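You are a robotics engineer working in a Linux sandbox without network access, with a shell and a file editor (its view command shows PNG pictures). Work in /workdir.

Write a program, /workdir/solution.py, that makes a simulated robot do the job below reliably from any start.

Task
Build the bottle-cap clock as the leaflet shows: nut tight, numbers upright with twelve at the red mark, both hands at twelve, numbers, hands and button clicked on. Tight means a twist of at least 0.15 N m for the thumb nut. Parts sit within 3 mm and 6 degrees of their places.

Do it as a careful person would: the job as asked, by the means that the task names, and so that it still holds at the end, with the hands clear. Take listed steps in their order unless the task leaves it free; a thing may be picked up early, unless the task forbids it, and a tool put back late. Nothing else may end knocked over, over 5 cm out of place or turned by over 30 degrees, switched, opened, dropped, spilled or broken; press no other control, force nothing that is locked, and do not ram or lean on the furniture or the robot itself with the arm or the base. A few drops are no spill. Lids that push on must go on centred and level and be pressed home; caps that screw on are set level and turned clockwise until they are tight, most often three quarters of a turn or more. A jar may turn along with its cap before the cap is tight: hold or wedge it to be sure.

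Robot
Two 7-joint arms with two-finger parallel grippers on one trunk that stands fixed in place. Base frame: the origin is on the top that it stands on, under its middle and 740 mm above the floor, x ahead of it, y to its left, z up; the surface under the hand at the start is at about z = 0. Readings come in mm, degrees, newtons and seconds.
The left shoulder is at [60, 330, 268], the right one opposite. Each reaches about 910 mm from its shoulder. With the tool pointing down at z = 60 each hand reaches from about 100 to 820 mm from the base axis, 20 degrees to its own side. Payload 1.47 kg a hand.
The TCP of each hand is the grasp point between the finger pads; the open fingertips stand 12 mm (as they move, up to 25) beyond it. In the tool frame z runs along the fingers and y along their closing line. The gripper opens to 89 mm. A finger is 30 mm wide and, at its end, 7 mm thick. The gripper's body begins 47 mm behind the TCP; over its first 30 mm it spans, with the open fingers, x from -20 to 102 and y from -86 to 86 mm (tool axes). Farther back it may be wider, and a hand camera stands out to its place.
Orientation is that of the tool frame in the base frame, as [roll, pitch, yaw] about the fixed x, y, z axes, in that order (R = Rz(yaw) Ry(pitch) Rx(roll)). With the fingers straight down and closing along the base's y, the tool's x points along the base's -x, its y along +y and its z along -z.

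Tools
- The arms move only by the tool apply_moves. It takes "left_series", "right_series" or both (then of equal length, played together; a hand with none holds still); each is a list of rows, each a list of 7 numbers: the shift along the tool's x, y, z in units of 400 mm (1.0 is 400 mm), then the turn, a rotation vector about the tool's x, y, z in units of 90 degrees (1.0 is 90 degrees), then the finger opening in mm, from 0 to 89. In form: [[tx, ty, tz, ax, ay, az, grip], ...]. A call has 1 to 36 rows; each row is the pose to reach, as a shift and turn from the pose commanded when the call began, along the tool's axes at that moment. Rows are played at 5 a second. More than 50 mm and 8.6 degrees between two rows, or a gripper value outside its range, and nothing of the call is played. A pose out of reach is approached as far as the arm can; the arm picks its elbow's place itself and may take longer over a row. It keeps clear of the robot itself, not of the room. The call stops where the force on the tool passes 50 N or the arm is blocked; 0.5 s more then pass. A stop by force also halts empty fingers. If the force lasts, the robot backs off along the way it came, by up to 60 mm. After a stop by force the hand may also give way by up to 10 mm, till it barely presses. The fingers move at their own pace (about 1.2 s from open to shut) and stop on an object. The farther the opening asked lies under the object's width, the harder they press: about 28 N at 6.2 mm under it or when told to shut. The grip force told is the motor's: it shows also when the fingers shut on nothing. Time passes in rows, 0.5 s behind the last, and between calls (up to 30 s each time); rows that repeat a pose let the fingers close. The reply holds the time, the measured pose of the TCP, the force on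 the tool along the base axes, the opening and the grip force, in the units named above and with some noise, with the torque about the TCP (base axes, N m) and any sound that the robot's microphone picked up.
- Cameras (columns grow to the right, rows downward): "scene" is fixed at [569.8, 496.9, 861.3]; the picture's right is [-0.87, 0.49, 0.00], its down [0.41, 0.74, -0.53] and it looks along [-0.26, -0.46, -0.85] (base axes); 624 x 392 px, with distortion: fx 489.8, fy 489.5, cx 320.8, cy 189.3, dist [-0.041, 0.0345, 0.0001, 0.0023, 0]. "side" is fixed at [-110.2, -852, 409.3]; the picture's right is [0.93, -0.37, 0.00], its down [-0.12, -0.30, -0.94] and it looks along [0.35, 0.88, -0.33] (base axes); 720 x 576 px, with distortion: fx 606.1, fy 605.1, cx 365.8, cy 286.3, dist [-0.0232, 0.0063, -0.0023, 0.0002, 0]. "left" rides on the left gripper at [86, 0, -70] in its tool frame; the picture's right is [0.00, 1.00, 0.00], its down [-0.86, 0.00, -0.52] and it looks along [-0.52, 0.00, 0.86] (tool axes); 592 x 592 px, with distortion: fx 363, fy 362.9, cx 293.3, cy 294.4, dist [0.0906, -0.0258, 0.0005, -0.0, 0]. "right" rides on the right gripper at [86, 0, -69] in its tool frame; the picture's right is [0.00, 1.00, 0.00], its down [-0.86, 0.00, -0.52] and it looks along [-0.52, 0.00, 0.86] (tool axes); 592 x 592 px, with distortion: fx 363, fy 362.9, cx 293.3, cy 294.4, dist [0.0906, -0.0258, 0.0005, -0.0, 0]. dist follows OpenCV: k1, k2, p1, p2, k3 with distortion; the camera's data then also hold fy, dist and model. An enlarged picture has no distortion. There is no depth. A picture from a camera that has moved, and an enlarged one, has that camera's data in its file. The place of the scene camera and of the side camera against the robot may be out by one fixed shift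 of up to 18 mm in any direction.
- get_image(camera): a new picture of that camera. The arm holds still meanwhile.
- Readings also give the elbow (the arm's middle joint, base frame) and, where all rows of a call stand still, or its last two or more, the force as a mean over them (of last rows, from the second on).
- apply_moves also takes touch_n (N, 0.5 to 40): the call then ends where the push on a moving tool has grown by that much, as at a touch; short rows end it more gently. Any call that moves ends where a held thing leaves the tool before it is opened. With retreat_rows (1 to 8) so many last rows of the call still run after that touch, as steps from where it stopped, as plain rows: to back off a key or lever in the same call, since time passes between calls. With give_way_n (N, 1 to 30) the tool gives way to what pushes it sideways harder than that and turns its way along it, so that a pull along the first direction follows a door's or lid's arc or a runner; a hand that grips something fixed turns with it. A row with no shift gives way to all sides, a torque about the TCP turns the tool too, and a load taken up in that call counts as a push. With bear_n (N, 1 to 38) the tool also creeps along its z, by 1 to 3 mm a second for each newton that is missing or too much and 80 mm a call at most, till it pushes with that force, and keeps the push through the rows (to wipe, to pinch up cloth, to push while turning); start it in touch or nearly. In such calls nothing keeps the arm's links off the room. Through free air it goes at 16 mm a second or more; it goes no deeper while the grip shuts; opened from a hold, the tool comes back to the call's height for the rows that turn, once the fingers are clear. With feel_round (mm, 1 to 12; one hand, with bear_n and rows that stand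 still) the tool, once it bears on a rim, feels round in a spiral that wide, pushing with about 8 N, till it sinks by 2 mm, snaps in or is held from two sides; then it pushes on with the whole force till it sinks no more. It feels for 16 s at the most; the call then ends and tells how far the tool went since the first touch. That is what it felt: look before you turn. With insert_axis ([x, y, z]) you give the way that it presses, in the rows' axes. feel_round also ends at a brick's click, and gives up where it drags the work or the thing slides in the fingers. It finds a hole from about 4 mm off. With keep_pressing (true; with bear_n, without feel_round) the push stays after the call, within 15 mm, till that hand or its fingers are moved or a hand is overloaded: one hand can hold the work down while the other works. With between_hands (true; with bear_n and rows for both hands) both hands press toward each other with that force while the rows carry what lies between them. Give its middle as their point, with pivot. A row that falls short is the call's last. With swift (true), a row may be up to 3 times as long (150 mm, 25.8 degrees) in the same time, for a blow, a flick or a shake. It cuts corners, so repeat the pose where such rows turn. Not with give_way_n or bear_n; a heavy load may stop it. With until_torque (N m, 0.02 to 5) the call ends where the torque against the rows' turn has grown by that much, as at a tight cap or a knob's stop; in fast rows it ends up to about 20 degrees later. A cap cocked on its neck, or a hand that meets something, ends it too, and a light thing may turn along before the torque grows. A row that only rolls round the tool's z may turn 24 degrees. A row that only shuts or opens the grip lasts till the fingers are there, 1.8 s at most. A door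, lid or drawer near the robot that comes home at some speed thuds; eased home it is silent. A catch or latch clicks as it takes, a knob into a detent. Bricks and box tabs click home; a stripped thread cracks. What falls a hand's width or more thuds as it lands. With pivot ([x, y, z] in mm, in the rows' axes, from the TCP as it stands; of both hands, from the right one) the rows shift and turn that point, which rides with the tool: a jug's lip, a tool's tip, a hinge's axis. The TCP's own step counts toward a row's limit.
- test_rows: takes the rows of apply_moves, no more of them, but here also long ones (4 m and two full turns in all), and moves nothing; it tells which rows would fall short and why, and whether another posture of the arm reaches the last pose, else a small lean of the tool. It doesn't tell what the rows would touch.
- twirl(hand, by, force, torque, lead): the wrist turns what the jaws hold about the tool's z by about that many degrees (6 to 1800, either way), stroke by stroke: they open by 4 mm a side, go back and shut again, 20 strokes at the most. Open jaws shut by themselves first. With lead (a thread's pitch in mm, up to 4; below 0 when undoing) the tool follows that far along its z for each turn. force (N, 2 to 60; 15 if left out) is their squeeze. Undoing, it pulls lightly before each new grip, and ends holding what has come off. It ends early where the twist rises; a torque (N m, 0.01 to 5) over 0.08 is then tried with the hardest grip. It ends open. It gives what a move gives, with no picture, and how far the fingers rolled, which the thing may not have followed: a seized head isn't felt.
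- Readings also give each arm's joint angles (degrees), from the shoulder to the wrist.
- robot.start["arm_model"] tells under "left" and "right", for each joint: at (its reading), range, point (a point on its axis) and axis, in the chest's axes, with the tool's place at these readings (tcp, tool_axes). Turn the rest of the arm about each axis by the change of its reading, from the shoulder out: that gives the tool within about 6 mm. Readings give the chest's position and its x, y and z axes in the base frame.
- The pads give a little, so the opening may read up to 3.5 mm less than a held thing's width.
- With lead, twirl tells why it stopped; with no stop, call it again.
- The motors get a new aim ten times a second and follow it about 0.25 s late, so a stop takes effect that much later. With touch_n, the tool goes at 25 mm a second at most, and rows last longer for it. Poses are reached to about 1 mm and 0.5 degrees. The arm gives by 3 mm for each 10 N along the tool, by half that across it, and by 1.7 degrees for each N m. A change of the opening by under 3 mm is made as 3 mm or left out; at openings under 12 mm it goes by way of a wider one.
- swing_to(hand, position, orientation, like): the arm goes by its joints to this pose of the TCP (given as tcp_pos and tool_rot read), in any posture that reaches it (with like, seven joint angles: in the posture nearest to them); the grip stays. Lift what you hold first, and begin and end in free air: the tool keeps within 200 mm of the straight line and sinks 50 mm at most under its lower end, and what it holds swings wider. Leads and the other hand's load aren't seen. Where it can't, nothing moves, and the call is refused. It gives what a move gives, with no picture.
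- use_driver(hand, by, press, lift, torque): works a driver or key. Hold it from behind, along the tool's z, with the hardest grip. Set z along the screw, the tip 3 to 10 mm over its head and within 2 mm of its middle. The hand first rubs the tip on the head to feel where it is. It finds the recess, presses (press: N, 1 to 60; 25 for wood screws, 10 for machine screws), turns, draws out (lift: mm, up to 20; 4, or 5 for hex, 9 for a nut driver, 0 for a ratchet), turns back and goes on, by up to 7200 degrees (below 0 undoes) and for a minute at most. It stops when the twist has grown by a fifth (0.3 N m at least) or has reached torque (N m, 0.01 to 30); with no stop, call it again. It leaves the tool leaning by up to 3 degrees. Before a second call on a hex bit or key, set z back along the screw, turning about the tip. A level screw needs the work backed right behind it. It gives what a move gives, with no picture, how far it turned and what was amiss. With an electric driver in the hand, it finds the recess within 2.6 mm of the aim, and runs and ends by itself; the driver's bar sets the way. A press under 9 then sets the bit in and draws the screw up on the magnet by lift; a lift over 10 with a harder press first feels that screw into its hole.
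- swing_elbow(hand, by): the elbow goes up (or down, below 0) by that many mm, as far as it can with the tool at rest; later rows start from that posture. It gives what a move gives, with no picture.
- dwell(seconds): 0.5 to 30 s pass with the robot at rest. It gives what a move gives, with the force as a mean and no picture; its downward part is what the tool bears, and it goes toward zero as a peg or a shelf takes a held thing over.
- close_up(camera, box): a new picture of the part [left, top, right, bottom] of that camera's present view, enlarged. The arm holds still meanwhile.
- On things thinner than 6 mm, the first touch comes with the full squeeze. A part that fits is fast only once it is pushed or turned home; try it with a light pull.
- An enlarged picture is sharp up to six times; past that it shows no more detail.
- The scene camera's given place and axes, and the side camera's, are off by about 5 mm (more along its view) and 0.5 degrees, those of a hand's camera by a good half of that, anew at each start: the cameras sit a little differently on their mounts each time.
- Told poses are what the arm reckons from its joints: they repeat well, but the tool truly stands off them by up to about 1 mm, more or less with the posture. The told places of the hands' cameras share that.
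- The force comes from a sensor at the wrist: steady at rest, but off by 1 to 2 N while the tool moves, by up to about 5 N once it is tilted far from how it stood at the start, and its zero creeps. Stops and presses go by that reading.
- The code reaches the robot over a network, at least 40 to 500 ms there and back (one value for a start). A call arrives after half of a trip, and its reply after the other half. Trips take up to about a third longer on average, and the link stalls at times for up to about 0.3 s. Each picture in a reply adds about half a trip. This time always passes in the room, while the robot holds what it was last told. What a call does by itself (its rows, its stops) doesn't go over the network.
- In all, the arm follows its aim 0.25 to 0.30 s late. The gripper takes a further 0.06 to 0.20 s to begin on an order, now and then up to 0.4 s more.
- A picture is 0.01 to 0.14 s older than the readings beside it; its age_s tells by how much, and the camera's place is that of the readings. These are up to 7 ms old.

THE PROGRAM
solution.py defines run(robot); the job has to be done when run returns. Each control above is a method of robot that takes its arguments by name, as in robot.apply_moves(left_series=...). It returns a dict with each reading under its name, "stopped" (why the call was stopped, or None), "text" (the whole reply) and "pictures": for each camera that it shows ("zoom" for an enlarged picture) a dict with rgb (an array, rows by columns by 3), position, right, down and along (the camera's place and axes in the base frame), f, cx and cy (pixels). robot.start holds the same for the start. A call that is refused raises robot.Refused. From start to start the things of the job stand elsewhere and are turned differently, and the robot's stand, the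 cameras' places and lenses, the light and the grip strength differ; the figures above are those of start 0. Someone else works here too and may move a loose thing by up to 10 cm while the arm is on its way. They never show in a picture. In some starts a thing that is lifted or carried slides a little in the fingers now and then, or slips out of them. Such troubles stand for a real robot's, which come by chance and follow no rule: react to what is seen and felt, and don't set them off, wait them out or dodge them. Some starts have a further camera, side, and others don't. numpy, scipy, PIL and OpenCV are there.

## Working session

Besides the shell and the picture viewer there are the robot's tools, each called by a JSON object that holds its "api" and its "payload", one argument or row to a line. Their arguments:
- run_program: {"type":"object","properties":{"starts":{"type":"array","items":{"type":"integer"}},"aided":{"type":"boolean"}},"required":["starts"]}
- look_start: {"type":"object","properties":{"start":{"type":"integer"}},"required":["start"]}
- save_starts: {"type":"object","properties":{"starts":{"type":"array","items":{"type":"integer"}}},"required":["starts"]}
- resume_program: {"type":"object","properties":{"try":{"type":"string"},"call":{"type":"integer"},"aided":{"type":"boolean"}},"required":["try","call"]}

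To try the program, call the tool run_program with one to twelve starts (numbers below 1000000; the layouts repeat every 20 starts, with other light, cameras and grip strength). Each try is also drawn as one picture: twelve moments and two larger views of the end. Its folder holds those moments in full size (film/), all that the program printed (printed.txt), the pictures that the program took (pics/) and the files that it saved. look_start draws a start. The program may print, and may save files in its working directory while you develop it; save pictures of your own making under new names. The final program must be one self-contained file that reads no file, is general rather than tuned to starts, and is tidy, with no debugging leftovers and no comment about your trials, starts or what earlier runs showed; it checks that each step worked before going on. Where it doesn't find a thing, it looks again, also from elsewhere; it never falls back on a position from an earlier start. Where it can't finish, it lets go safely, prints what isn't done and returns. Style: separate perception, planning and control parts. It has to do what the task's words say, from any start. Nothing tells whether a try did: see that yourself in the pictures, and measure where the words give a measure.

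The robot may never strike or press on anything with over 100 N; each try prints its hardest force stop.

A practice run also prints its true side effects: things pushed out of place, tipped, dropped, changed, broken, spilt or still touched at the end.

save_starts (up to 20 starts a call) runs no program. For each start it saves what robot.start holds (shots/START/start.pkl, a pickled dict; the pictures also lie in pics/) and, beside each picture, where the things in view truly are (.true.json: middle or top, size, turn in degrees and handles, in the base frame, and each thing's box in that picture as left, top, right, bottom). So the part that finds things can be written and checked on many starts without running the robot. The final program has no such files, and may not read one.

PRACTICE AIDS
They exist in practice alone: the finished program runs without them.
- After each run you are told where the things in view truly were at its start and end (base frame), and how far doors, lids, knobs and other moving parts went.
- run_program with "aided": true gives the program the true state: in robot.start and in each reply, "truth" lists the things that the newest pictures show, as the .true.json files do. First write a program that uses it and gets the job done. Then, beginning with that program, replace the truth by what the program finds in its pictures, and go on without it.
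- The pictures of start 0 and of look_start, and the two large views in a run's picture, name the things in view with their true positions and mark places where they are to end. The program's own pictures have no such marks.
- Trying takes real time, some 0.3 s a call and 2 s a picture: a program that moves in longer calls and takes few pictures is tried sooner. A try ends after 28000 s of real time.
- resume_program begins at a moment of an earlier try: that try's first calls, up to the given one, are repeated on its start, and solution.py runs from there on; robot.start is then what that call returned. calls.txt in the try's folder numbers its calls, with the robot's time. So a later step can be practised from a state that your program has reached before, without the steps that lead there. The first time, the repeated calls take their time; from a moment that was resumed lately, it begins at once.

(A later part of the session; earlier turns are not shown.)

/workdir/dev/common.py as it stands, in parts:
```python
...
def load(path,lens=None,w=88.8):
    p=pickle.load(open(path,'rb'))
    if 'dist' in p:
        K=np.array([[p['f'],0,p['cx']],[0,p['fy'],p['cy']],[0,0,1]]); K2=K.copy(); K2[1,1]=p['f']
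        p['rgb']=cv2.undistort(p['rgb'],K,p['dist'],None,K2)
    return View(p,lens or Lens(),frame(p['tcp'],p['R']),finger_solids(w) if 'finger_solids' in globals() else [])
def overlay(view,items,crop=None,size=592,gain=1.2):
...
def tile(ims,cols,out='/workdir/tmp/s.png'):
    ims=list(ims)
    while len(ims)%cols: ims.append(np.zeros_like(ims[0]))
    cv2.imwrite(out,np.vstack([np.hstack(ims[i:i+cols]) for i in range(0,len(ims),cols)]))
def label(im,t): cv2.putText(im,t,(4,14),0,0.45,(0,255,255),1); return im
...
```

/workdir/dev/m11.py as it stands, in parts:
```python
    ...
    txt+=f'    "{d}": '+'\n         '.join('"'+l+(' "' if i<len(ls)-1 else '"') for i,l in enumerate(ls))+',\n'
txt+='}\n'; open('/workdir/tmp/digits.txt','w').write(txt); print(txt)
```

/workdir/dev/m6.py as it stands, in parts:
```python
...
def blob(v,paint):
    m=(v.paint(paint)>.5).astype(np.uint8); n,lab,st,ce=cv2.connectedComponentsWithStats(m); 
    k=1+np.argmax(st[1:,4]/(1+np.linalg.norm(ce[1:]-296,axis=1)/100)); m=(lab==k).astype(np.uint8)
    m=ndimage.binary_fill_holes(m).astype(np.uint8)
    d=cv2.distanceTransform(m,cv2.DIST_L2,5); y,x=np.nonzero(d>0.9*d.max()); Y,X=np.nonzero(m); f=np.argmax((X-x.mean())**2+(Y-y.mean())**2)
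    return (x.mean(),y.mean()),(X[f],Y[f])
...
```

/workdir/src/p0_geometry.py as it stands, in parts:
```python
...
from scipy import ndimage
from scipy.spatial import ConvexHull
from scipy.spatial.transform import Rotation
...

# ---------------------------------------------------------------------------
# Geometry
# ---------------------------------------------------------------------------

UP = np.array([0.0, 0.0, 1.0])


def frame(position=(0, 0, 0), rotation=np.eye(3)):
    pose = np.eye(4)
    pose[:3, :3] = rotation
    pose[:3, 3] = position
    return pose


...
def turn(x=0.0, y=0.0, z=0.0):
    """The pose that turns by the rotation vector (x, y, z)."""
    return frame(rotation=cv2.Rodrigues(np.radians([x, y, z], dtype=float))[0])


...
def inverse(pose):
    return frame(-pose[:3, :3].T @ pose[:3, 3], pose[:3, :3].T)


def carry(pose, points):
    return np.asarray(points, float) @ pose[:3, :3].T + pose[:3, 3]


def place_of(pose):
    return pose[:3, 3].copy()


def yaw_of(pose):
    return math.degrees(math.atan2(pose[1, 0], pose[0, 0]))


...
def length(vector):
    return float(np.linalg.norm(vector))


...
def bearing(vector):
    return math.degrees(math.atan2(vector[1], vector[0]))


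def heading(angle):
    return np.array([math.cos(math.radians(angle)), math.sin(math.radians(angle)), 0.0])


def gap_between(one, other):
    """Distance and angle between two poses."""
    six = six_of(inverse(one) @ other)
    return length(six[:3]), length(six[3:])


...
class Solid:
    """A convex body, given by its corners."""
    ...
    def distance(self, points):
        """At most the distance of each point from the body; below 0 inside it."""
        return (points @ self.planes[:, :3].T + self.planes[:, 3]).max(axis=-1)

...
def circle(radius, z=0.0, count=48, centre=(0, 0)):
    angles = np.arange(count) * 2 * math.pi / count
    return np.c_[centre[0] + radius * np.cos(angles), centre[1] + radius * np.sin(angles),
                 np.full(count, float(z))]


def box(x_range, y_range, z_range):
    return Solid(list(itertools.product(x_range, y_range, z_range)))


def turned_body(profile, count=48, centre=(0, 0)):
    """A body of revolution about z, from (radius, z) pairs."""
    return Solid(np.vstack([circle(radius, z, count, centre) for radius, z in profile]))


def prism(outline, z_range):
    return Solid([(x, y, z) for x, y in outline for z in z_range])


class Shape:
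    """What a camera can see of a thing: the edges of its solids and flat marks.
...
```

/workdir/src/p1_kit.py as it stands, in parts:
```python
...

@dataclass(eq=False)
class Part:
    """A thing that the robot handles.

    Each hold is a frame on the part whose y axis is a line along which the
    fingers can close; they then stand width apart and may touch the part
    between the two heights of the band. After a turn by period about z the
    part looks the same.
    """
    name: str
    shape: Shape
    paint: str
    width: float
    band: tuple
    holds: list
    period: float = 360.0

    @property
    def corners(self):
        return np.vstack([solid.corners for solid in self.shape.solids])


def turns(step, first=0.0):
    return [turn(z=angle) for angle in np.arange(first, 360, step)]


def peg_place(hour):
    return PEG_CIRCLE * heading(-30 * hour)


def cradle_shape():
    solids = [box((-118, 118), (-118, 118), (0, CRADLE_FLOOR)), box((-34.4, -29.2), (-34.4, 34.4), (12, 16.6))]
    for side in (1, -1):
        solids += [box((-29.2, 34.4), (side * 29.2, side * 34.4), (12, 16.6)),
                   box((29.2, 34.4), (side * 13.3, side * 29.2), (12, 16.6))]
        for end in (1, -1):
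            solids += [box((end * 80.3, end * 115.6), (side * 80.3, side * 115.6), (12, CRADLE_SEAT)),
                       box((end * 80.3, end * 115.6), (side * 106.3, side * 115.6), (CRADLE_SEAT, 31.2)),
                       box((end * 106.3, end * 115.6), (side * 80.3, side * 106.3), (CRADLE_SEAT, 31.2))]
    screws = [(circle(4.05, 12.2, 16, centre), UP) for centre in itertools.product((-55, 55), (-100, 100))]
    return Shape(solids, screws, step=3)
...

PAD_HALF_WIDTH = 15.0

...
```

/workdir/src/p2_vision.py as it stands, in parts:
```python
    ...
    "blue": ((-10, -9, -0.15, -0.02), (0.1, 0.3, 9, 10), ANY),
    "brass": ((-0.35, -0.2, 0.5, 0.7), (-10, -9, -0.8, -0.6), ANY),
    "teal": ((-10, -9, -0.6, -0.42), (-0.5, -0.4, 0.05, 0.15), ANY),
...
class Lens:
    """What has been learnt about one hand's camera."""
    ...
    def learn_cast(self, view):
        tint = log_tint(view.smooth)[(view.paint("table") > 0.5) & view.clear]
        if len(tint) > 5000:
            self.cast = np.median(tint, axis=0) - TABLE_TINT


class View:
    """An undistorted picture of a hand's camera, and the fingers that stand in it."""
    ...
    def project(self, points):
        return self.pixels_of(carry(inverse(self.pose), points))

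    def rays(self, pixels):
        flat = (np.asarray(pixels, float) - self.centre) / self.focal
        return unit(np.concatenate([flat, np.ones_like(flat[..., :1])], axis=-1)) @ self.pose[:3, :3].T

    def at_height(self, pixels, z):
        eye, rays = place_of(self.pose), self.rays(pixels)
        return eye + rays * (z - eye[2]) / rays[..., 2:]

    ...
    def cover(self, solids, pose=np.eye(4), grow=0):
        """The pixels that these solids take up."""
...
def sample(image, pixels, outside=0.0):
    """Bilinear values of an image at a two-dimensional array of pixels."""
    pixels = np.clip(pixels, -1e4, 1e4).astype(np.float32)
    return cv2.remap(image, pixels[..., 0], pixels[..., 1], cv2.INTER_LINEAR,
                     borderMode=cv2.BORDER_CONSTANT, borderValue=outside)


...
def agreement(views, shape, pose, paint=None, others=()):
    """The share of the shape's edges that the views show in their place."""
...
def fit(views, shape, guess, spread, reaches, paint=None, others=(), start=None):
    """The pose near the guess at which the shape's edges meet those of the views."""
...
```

View /workdir/tmp/s.png

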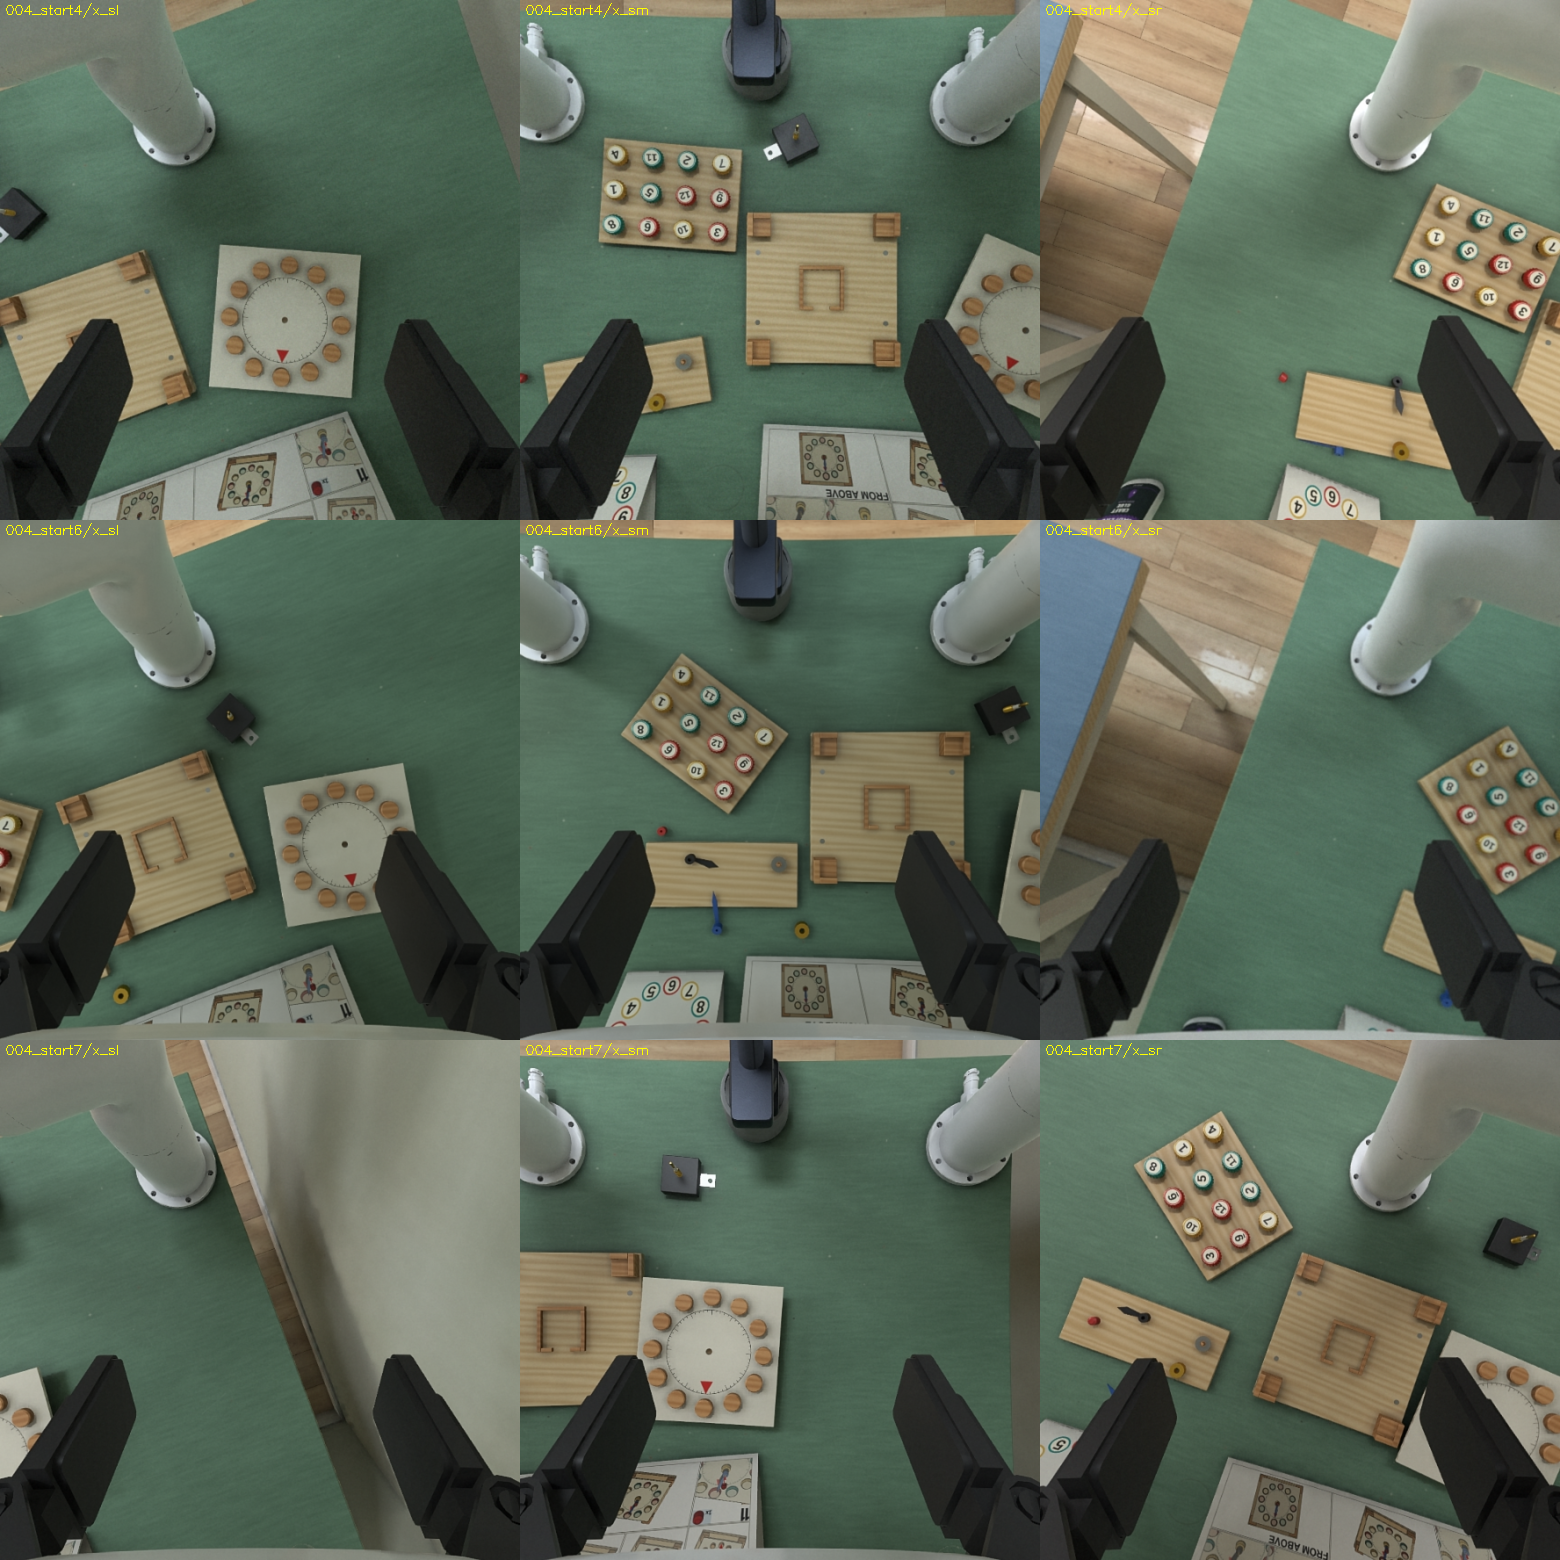

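```bash
cd /workdir && python3 - <<'EOF'
src=open('src/p1_kit.py').read()
head,tail=src.split('PAD_HALF_WIDTH = 15.0')
digits=open('tmp/digits.txt').read()
new='''

# ---------------------------------------------------------------------------
# The shapes of the kit and of the hand
# ---------------------------------------------------------------------------

CRADLE_FLOOR, CRADLE_SEAT = 12.0, 28.0
DIAL_FACE, PEG_TOP, PEG_CIRCLE = 5.0, 14.0, 82.0
RISER_TOP, STRIP_TOP = 35.0, 10.0
CAP_TOP, LABEL_RADIUS = 6.7, 10.75

# The outlines of the digits on the caps: right and up in tenths of a mm.
'''+digits+'''

@dataclass
class Patch:
    """Points of a thing, all at one height, that show a paint; with a weight below 0, that don't."""
    paint: str
    z: float
    points: np.ndarray
    weight: float = 1.0


@dataclass(eq=False)
class Thing:
    """Something on the table; the pattern is how a large thing looks from above."""
    name: str
    shape: Shape
    pattern: tuple = ()

    @property
    def corners(self):
        return np.vstack([solid.corners for solid in self.shape.solids])

    @property
    def middle(self):
        return (self.corners.min(axis=0) + self.corners.max(axis=0)) / 2

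    @property
    def size(self):
        return float(np.ptp(self.corners, axis=0).max())


@dataclass(eq=False)
class Part(Thing):
    """A thing that the robot handles.

    Each hold is a frame on the part whose y axis is a line along which the
    fingers can close; they then stand width apart and may touch the part
    between the two heights of the band. After a turn by period about z the
    part looks the same. The first of its solids, as many as painted says,
    have its paint. A cap also has a number and a label.
    """
    paint: str = ""
    width: float = 0.0
    band: tuple = ()
    holds: tuple = ()
    period: float = 360.0
    painted: int = 1
    number: int = 0
    label: Shape = None


def turns(step, first=0.0):
    return [turn(z=angle) for angle in np.arange(first, 360, step)]


def peg_place(hour):
    return PEG_CIRCLE * heading(-30 * hour)


def area(half_x, half_y, centres=((0, 0),), step=4.0):
    """Points that fill a rectangle about each of the centres."""
    xs, ys = (np.linspace(-half, half, round(2 * half / step) + 1) for half in (half_x, half_y))
    return np.array([(centre[0] + x, centre[1] + y) for centre in centres for x in xs for y in ys])


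def border(half_x, half_y):
    """Points in a narrow band just outside a rectangle."""
    points = area(half_x + 12, half_y + 12)
    return points[np.any(np.abs(points) > (half_x + 2, half_y + 2), axis=1)]


def cradle_shape():
    solids = [box((-118, 118), (-118, 118), (0, CRADLE_FLOOR)), box((-34.4, -29.2), (-34.4, 34.4), (12, 16.6))]
    for side in (1, -1):
        solids += [box((-29.2, 34.4), (side * 29.2, side * 34.4), (12, 16.6)),
                   box((29.2, 34.4), (side * 13.3, side * 29.2), (12, 16.6))]
        for end in (1, -1):
            solids += [box((end * 80.3, end * 115.6), (side * 80.3, side * 115.6), (12, CRADLE_SEAT)),
                       box((end * 80.3, end * 115.6), (side * 106.3, side * 115.6), (CRADLE_SEAT, 31.2)),
                       box((end * 106.3, end * 115.6), (side * 80.3, side * 106.3), (CRADLE_SEAT, 31.2))]
    screws = [(circle(4.05, 12.2, 16, centre), UP) for centre in itertools.product((-55, 55), (-100, 100))]
    return Shape(solids, screws, step=3)


def dial_shape():
    pegs = [turned_body([(12.9, DIAL_FACE), (12.9, 12.4), (11.4, PEG_TOP)], 24, peg[:2]) for peg in PEGS]
    return Shape([box((-105, 105), (-105, 105), (0, DIAL_FACE))] + pegs,
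                 marks=[(circle(4.75, DIAL_FACE, 16), UP), (RED_MARK, UP)],
                 lines=[(circle(62.9, DIAL_FACE, 96), UP)], step=4)


def shaft_solids():
    return [turned_body([(4.0, 16), (4.0, 33.5), (3.0, 35)], 24), turned_body([(2.8, 35), (2.8, 44.3), (2.0, 45.3)], 24),
            turned_body([(1.75, 45.3), (1.75, 56.6), (1.0, 58)], 24)]


def bored(solids, radius, height, step=1.0):
    """The shape of solids with a hole along z through them."""
    return Shape(solids, [(circle(radius, height, 24), UP), (circle(radius, 0, 24), -UP)], step=step)


def hand_shape(reach, root, belly, bore):
    blade = [(6.5, root), (0.7 * reach, belly), (reach, 0), (0.7 * reach, -belly), (6.5, -root)]
    return bored([turned_body([(7.5, 0), (7.5, 9)], 24), prism(blade, (0.2, 1.4))], bore, 9)


def number_outlines(number):
    """The printed number as closed outlines in the cap's frame."""
    scale, middles = (1.0, [(0, 0)]) if number < 10 else (0.787, [(-4.11, 0.15), (3.95, 0.15)])
    outlines = [np.array([pair.split(",") for pair in outline.split()], float) * scale / 10 + middle
                for digit, middle in zip(str(number), middles) for outline in DIGITS[digit].split("/")]
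    if number in (6, 9):
        outlines.append(np.array([(-3.5, -8.5), (3.5, -8.5), (3.5, -7.2), (-3.5, -7.2)]))
    return [np.c_[outline[:, 1], -outline[:, 0], np.full(len(outline), CAP_TOP)] for outline in outlines]


def cap_part(number):
    marks = number_outlines(number) + [circle(LABEL_RADIUS, CAP_TOP)]
    return Part(f"cap {number}", Shape([turned_body([(15.7, 0), (13.6, 5.2), (12.4, CAP_TOP)], 24)]),
                paint=("red", "yellow", "teal")[number % 3], width=31.4, band=(0, 3), holds=turns(15),
                number=number, label=Shape([], [(mark, UP) for mark in marks]))


PEGS = [peg_place(hour) for hour in range(12)]
RED_MARK = np.array([(62.0, 0, DIAL_FACE), (43.0, 9.5, DIAL_FACE), (43.0, -9.5, DIAL_FACE)])
TRAY_PLACES = [np.array([x, y, 23.0]) for x in (-52, 0, 52) for y in (-78, -26, 26, 78)]
WASHER_PLACE = np.array([-90.0, -20.0, 20.2])

CRADLE = Thing("cradle", cradle_shape(), (
    Patch("wood", 12, area(112, 112)), Patch("wood", 12, border(118, 118), -1),
    Patch("orange", 28, area(12, 12, list(itertools.product((-98, 98), repeat=2))), 0.5),
    Patch("orange", 12, area(12, 12, ((98, 0), (-98, 0), (0, 98), (0, -98))), -0.5)))
STRIP = Thing("strip", Shape([box((-120, 120), (-50, 50), (0, STRIP_TOP))], step=3), (
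    Patch("wood", STRIP_TOP, area(116, 46)), Patch("wood", STRIP_TOP, border(120, 50), -1)))
TRAY = Thing("tray", Shape([box((-82, 82), (-108, 108), (0, 10))], step=3), (
    Patch("wood", 30, area(6, 6, TRAY_PLACES), -1), Patch("wood", 10, area(78, 104), 1),
    Patch("wood", 10, border(82, 108), -1)))
SHAFT = Thing("shaft", Shape(shaft_solids()))

DIAL = Part("board", dial_shape(), (
    Patch("pale", DIAL_FACE, area(100, 100)), Patch("pale", DIAL_FACE, border(105, 105), -0.7),
    Patch("wood", PEG_TOP, area(6, 6, PEGS))), width=25.8, band=(DIAL_FACE, 12.4),
    holds=[frame(peg) @ turn(z=side + bearing(peg)) for peg in PEGS for side in (90, -90)])
MOVEMENT = Part("movement", Shape([box((-27.8, 27.8), (-27.8, 27.8), (0, 15.8)), box((27.8, 51.8), (-9.7, 9.7), (0, 2))]
                                  + shaft_solids(), step=1.5), paint="black", width=56, band=(5.5, 16), holds=turns(90))
WASHER = Part("washer", bored([turned_body([(12, 0), (12, 1.6)])], 4.4, 1.6),
              paint="steel", width=24, band=(0, 1.6), holds=turns(15), period=30)
NUT = Part("nut", bored([turned_body([(11.5, 0), (11.5, 9)], 12)], 4.3, 9),
           paint="yellow", width=22.2, band=(0, 9), holds=turns(30, 15), period=30)
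CAPS = [cap_part(number) for number in (12, 3, 6, 9, 1, 4, 7, 10, 2, 5, 8, 11)]
HOUR_HAND = Part("hour hand", hand_shape(46, 3.05, 6.0, 2.9),
                 paint="black", width=15, band=(0, 9), holds=turns(15), painted=2)
MINUTE_HAND = Part("minute hand", hand_shape(64, 3.0, 3.9, 1.85),
                   paint="blue", width=15, band=(0, 9), holds=turns(15), painted=2)
BUTTON = Part("button", Shape([turned_body([(6.5, 0), (6.5, 9), (3.5, 11.5)], 24)], [(circle(1.85, 0, 24), -UP)]),
              paint="red", width=13, band=(0, 9), holds=turns(15), period=30)

'''
open('src/p1_kit.py','w').write(new+'PAD_HALF_WIDTH = 15.0'+tail)
s=open('src/p2_vision.py').read().replace('"brass": (','"yellow": (')
open('src/p2_vision.py','w').write(s)
EOF
cat > src/p3_finding.py <<'EOF'


# ---------------------------------------------------------------------------
# Perception: finding the things of the kit and reading the caps
# ---------------------------------------------------------------------------

TABLE_X, TABLE_Y = (-40.0, 740.0), (-880.0, 760.0)
MAP_STEP, LABEL_STEP = 4.0, 0.3


def map_grid(x_range=TABLE_X, y_range=TABLE_Y, step=MAP_STEP):
    """Points on the plane z = 0, as an array of x by y by 3."""
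    x, y = np.meshgrid(np.arange(*x_range, step), np.arange(*y_range, step), indexing="ij")
    return np.dstack([x, y, np.zeros_like(x)])


def paint_map(views, paint, grid):
    """For each point of the grid: 1 where the views show the paint, -1 where not, 0 where they show nothing."""
    total = seen = 0
    for view in views:
        pixels = view.project(grid)
        clear = sample(view.clear.astype(np.float32), pixels)
        total, seen = total + clear * (2 * sample(view.paint(paint), pixels) - 1), seen + clear
    return total / np.maximum(seen, 1)


def match_pattern(views, thing, grid, yaws, allowed=True):
    """How well at best the thing's pattern shows on the grid, from -1 to 1, and at which level pose."""
    maps = [paint_map(views, patch.paint, grid + patch.z * UP) for patch in thing.pattern]
    half = math.ceil((0.71 * thing.size + 20) / MAP_STEP)
    best = -1.0, None
    for yaw in yaws:
        score = 0
        for patch, image in zip(thing.pattern, maps):
            kernel = np.zeros((2 * half + 1, 2 * half + 1), np.float32)
            cells = np.round(patch.points @ turn(z=yaw)[:2, :2].T / MAP_STEP).astype(int) + half
            np.add.at(kernel, tuple(cells.T), patch.weight / len(cells))
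            score = score + cv2.filter2D(image, -1, kernel, borderType=cv2.BORDER_CONSTANT)
        score = np.where(allowed, score, -9) / sum(abs(patch.weight) for patch in thing.pattern)
        cell = np.unravel_index(score.argmax(), score.shape)
        if score[cell] > best[0]:
            best = float(score[cell]), frame(grid[cell]) @ turn(z=yaw)
    return best


def find_large(views, thing, height=0.0, taken=()):
    """The level pose of a large thing anywhere on the table, but not on the taken solids; or None."""
    grid = map_grid()
    allowed = np.ones(grid.shape[:2], bool)
    for solid in taken:
        allowed &= solid.distance(grid + solid.corners[:, 2].mean() * UP) > 30
    period = 90 if thing in (CRADLE, DIAL) else 180
    score, pose = match_pattern(views, thing, grid + height * UP, np.arange(-period / 2, period / 2, 5), allowed)
    if score < 0.4:
        return None
    return fit(views, thing.shape, pose, (6, 6, 0, 0, 0, 3), (8, 5, 3, 2))


def find_near(view, thing, guess):
    """The pose of a large thing within a few cm and degrees of the guess, as one view has it."""
    (x, y, z), span = place_of(guess), 0.71 * thing.size + 50
    grid = map_grid((x - span, x + span), (y - span, y + span)) + z * UP
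    near = np.linalg.norm(grid - (x, y, z), axis=2) < 35
    pose = match_pattern([view], thing, grid, yaw_of(guess) + np.arange(-6, 7, 3), near)[1]
    return fit([view], thing.shape, pose, (6, 6, 8, 1, 1, 3), (7, 5, 3.5, 2.5, 1.5, 1, 0.6))


def facing_right_way(views, thing, pose, others=()):
    """Of the four quarter turns of a square thing, the one that the views bear out."""
    return max((pose @ spin for spin in turns(90)), key=lambda turned: agreement(views, thing.shape, turned, None, others))


def find_papers(views, taken):
    """Wedges that hold the leaflet and the card, which lean back behind the work."""
    grid = map_grid((470, TABLE_X[1]))
    pale = paint_map(views, "pale", grid) > 0.3
    for solid in taken:
        pale &= ~np.any([sample(view.cover([solid], grow=12).astype(np.float32), view.project(grid)) > 0
                         for view in views], axis=0)
    regions, count = ndimage.label(ndimage.binary_opening(ndimage.binary_closing(pale, iterations=2), iterations=2))
    wedges = []
    for index in range(1, count + 1):
        points = grid[regions == index]
        if len(points) * MAP_STEP ** 2 > 1500:
            foot = points[points[:, 0] < points[:, 0].min() + 60]
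            wedges.append(Solid(np.vstack([foot - (4, 0, 0), foot + (200, 0, 0), foot + (160, 0, 300)])))
    return wedges


@dataclass
class Blob:
    """A patch of a part's paint in one view."""
    view: View
    outline: np.ndarray
    middle: np.ndarray


def blobs_of(view, part, known, height):
    """Patches of about the part's paint and size that none of the known solids accounts for."""
    mask = (view.paint(part.paint) > 0.5) & view.clear & ~view.cover(known, grow=3)
    gap = max(1, round(0.5 * view.scale(view.at_height(view.size / 2, height))))
    mask = cv2.morphologyEx(mask.astype(np.uint8), cv2.MORPH_CLOSE, np.ones((2 * gap + 1, 2 * gap + 1)))
    whole = sum(solid.hull.area for solid in part.shape.solids[:part.painted]) / 4
    blobs = []
    for outline in cv2.findContours(mask, cv2.RETR_EXTERNAL, cv2.CHAIN_APPROX_NONE)[0]:
        moments = cv2.moments(outline)
        if moments["m00"] > 4:
            middle = np.array([moments["m10"], moments["m01"]]) / moments["m00"]
            point = view.at_height(middle, height)
            share = (moments["m00"] + len(outline) / 2) / view.scale(point) ** 2 / whole
            if 0.25 < share < 2.6 and TABLE_X[0] < point[0] < TABLE_X[1] and view.rays(middle)[2] < -0.4:
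                blobs.append((abs(math.log(share / 1.2)), Blob(view, outline[:, 0], middle)))
    return [blob for _, blob in sorted(blobs, key=lambda entry: entry[0])]


def triangulate(views, pixels):
    """The point nearest to the rays through one pixel of each view."""
    across = [np.eye(3) - np.outer(ray, ray) for ray in map(View.rays, views, pixels)]
    return np.linalg.lstsq(sum(across), sum(a @ place_of(view.pose) for a, view in zip(across, views)), rcond=None)[0]


@functools.lru_cache(maxsize=None)
def orientations(spin_step):
    """Rotations about 15 degrees apart in the direction of z, and spin_step apart about it."""
    leans = [turn(z=azimuth) @ turn(y=tilt) for tilt in range(0, 181, 15)
             for azimuth in np.linspace(0, 360, max(1, round(24 * math.sin(math.radians(tilt)))), endpoint=False)]
    return np.array([lean @ spin for lean in leans for spin in turns(spin_step)])


def silhouette_overlaps(blob, part, poses):
    """How well the part's silhouette at each pose covers the blob once their middles meet, and the shifts for that."""
    side = 64
    zoom = side / (1.7 * part.size * blob.view.scale(poses[0][:3, 3]))

    def drawn(outlines, middle):
        image = np.zeros((side, side), np.uint8)
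        for outline in outlines:
            cv2.fillPoly(image, [np.round(((outline - middle) * zoom + side / 2) * 16).astype(np.int32)], 1, shift=4)
        return image

    seen = drawn([blob.outline], blob.middle)
    corners = [blob.view.project(solid.corners @ poses[:, :3, :3].transpose(0, 2, 1) + poses[:, None, :3, 3])
               for solid in part.shape.solids[:part.painted]]
    overlaps, shifts = [], []
    for pixels in zip(*corners):
        hulls = [cv2.convexHull(points.astype(np.float32))[:, 0] for points in pixels]
        moments = np.sum([[cv2.moments(hull)[key] for key in ("m10", "m01", "m00")] for hull in hulls], axis=0)
        middle = moments[:2] / moments[2]
        model = drawn(hulls, middle)
        overlaps.append(cv2.countNonZero(model & seen) / cv2.countNonZero(model | seen))
        shifts.append(blob.middle - middle)
    return np.array(overlaps), np.array(shifts)


def pose_from_blobs(blobs, part, others):
    """The part's pose, however it lies, from its blobs in two or more views; None if they don't show it."""
    views = [blob.view for blob in blobs]
    centre = triangulate(views, [blob.middle for blob in blobs])
    core = np.mean([solid.corners.mean(axis=0) for solid in part.shape.solids[:part.painted]], axis=0)
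    round_part = part.period < 360 or part.number
    poses = frame(centre) @ orientations(360 if round_part else 15) @ frame(-core)
    overlaps, shifts = zip(*(silhouette_overlaps(blob, part, poses) for blob in blobs))
    guesses = []
    for index in np.argsort(-np.mean(overlaps, axis=0))[:60]:
        if len(guesses) < 3 and all(gap_between(poses[index], guess)[1] > 25 for guess in guesses):
            moved = triangulate(views, [view.project(centre) + shifted[index] for view, shifted in zip(views, shifts)])
            guesses.append(frame(moved - centre) @ poses[index])
    flip = frame(part.shape.solids[0].corners.mean(axis=0))
    spins = turns(90) if part is MOVEMENT else [np.eye(4), turn(z=15)] if part is NUT else [np.eye(4)]
    body = Shape(part.shape.solids[:part.painted])
    best = 0.0, None
    for guess, side in itertools.product(guesses, (np.eye(4), flip @ turn(x=180) @ inverse(flip))):
        rough = fit(views, body, guess @ side, (3, 3, 3, 12, 12, 12), (4, 3, 2, 1.5, 1), part.paint, others)
        for spin in spins:
            pose = fit(views, part.shape, rough @ spin, (1, 1, 1, 4, 4, 6), (1, 0.7, 0.5, 0.4), None, others)
            overlap = np.mean([silhouette_overlaps(blob, part, pose[None])[0] for blob in blobs])
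            merit = overlap + agreement(views, part.shape, pose, None, others)
            if merit > best[0]:
                best = merit, pose
    return best


@functools.lru_cache(maxsize=None)
def label_kernels(number):
    """The disc of a label, and for each 5 degrees of turn its print with mean 0 and length 1."""
    half = round(10.2 / LABEL_STEP)
    disc = (np.hypot(*np.mgrid[-half:half + 1, -half:half + 1]) <= half).astype(np.float32)
    kernels = []
    for spin in turns(5):
        ink = np.zeros(disc.shape, np.uint8)
        outlines = [np.round((carry(spin, outline)[:, 1::-1] / LABEL_STEP + half) * 16).astype(np.int32)
                    for outline in number_outlines(number)]
        ink = cv2.GaussianBlur(cv2.fillPoly(ink, outlines, 255, shift=4).astype(np.float32), (0, 0), 0.8)
        kernel = (ink[disc > 0].mean() - ink) * disc
        kernels.append((spin, kernel / length(kernel)))
    return disc, kernels


def match_label(view, cap, guess, reach):
    """How well at best the cap's number shows within reach of the guess, from 0 to 1, and at which pose."""
    disc, kernels = label_kernels(cap.number)
    span = (len(disc) // 2 + round(reach / LABEL_STEP)) * LABEL_STEP
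    grid = map_grid(*[(-span, span + LABEL_STEP / 2)] * 2, LABEL_STEP)
    image = sample(view.smooth.max(axis=2), view.project(carry(guess, grid + CAP_TOP * UP))) - 128
    sums, squares = (cv2.matchTemplate(values, disc, cv2.TM_CCORR) for values in (image, image * image))
    contrast = np.sqrt(np.maximum(squares - sums ** 2 / disc.sum(), 25 * disc.sum()))
    best = 0.0, guess
    for spin, kernel in kernels:
        score = cv2.matchTemplate(image, kernel, cv2.TM_CCORR) / contrast
        row, column = np.unravel_index(score.argmax(), score.shape)
        if score[row, column] > best[0]:
            best = float(score[row, column]), guess @ frame(grid[row + len(disc) // 2, column + len(disc) // 2]) @ spin
    return best


def read_tray(view, tray, caps):
    """The poses of those of the caps that the view shows on the tray's posts."""
    matches = [[match_label(view, cap, tray @ frame(place), 5) for place in TRAY_PLACES] for cap in caps]
    pairs = zip(*linear_sum_assignment([[score for score, _ in row] for row in matches], maximize=True))
    return {caps[row]: matches[row][column][1] for row, column in pairs if matches[row][column][0] > 0.75}
EOF
sed -i 's/^from scipy.spatial import ConvexHull/from scipy.optimize import linear_sum_assignment\nfrom scipy.spatial import ConvexHull/' src/p0_geometry.py
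cat > dev/f1.py <<'EOF'
exec(open('/workdir/dev/common.py').read())
import time
def folder(n): return f'/workdir/runs/004_start{n}' if n<=10 else f'/workdir/runs/005_start{n}'
def survey(n):
    l,r=Lens(),Lens()
    for le,k in ((l,'sm'),(r,'sr')): le.learn_cast(load(f'{folder(n)}/x_{k}.pkl',le))
    return [load(f'{folder(n)}/x_{k}.pkl',le) for k,le in (('sl',l),('sm',l),('sr',r))],l,r
def solids(t,p): return [s.moved(p) for s in t.shape.solids]
if __name__=='__main__':
  ims=[]; out={}
  for n in map(int,sys.argv[1:]):
    V,l,r=survey(n); t0=time.time(); taken=[]; P={}; line=f'{n:2d}'
    for t,h in ((CRADLE,0),(DIAL,35),(TRAY,0),(STRIP,0)):
        p=find_large(V,t,h,taken)
        if p is None: line+=f' {t.name} NONE'; continue
        if t in (CRADLE,DIAL): p=facing_right_way(V,t,p)
        P[t.name]=p; taken+=solids(t,p)[:1]
        line+=f' {t.name} {p[0,3]:.0f},{p[1,3]:.0f},{yaw_of(p):.0f} a{agreement(V,t.shape,p):.2f}'
    W=find_papers(V,solids(DIAL,P['board'])[:1]); line+=' '+str([(int(w.low[0]),int(w.low[1]),int(w.high[1])) for w in W])
    print(line,round(time.time()-t0,1))
    pickle.dump(P,open(f'/workdir/tmp/P{n}.pkl','wb'))
    for v in V[1:]: ims.append(overlay(v,[(t.shape,P[t.name]) for t in (CRADLE,DIAL,TRAY,STRIP) if t.name in P]+[(Shape([w],step=6),np.eye(4)) for w in W],size=400))
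  tile(ims[:16],4)
EOF
python3 dev/f1.py $(seq 1 19)
```

```text
 1 cradle 341,1,180 a0.55 board 392,295,27 a0.47 tray 259,-279,4 a0.58 strip 434,-268,84 a0.43 [(514, -744, -708), (558, -404, 188), (610, -164, 156), (658, 260, 428)] 1.7
 2 cradle 347,-9,-179 a0.54 board 327,278,1 a0.51 tray 237,-281,16 a0.32 strip 435,-270,-89 a0.76 [(474, 696, 744), (538, -216, 192), (606, -408, -244), (614, -164, 156)] 1.6
 3 cradle 342,144,-0 a0.71 board 388,458,32 a0.64 tray 189,-104,25 a0.38 strip 405,-113,-89 a0.69 [(562, 16, 400), (602, -256, -116), (606, -28, 144), (650, -216, -128)] 1.6
 4 cradle 343,99,-0 a0.73 board 400,389,-25 a0.65 tray 200,-136,-4 a0.45 strip 493,-200,-79 a0.74 [(514, -740, -656), (558, 8, 432), (606, -304, -164), (618, 4, 164)] 1.6
 5 cradle 345,-54,0 a0.61 board 369,179,-13 a0.71 tray 246,-304,-8 a0.39 strip 435,-306,-86 a0.56 [(562, 16, 200), (582, -204, -40), (602, -456, -292), (610, -164, 136)] 1.6
 6 cradle 343,201,-0 a0.77 board 435,471,-10 a0.70 tray 233,-83,-37 a0.46 strip 453,-59,-89 a0.69 [(578, 28, 404), (602, -220, -100), (606, -160, 148), (690, -432, -368)] 1.6
 7 cradle 344,-302,-180 a0.74 board 378,-73,-4 a0.70 tray 188,-580,-38 a0.58 strip 431,-607,-91 a0.99 [(474, 596, 740), (542, -420, -4), (610, -172, -4)] 1.6
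 8 cradle 343,99,-180 a0.68 board 447,439,-3 a0.52 tray 210,-163,-1 a0.48 strip 479,-168,-84 a0.62 [(506, -740, -628), (566, -20, 312), (574, -108, -36), (602, -304, -156), (610, -160, 144)] 1.6
 9 cradle 347,197,-0 a0.59 board 430,428,15 a0.59 tray 186,-46,31 a0.47 strip 431,-129,-78 a0.58 [(586, 40, 396), (594, -328, -104), (610, -32, 152), (634, -212, -56)] 1.6
10 cradle 340,92,-180 a0.69 board 408,359,-19 a0.64 tray 197,-173,-14 a0.40 strip 374,-179,-88 a0.68 [(506, -740, -628), (562, 20, 388), (594, -320, -164), (610, -40, 148), (666, -224, -148)] 1.6
11 cradle 340,96,-0 a0.75 board 391,357,-11 a0.70 tray 227,-186,5 a0.48 strip 424,-178,-73 a0.67 [(510, -736, -672), (518, -700, -632), (546, -20, 408), (602, -300, -160), (626, -24, 128)] 1.5
12 cradle 343,0,180 a0.61 board 421,208,-5 a0.72 tray 234,-233,-4 a0.46 strip 482,-277,-84 a0.64 [(510, -744, -700), (578, -36, 212), (582, -204, -52), (602, -404, -232), (618, -196, 120)] 1.6
13 cradle 345,101,-0 a0.75 board 400,458,-25 a0.67 tray 277,-156,1 a0.63 strip 447,-203,-88 a0.59 [(510, -724, -632), (582, -12, 292), (590, -136, -76), (598, -320, -156), (618, -188, 112)] 1.6
14 cradle 341,48,180 a0.69 board 429,293,16 a0.72 tray 265,-251,-24 a0.33 strip 478,-212,-88 a0.81 [(506, -744, -648), (586, -4, 244), (590, -164, -64), (602, -348, -184), (618, -184, 124)] 1.6
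15 cradle 343,101,-0 a0.72 board 313,337,-39 a0.73 tray 253,-159,-9 a0.55 strip 452,-171,-87 a0.88 [(530, -108, 308), (598, -304, -156), (618, -188, 128)] 1.6
16 cradle 347,100,-180 a0.71 board 434,444,19 a0.69 tray 264,-172,-20 a0.51 strip 465,-172,-91 a0.93 [(506, -732, -632), (586, -116, -52), (586, -12, 308), (602, -308, -160), (622, -132, 128)] 1.5
17 cradle 342,102,-180 a0.62 board 388,316,7 a0.72 tray 189,-131,-8 a0.48 strip 438,-205,84 a0.64 [(534, -132, 284), (606, -304, -144), (622, -188, 120)] 1.5
18 cradle 345,4,180 a0.59 board 415,241,-19 a0.64 tray 271,-308,-10 a0.52 strip 465,-284,-90 a0.78 [(510, -740, -704), (566, -128, 292), (602, -408, -244), (622, -192, 124)] 1.5
19 cradle 346,-96,180 a0.63 board 375,256,12 a0.72 tray 274,-402,30 a0.80 strip 466,-382,-89 a0.78 [(550, -244, 160), (614, -504, -352), (618, -184, 124)] 1.4
```

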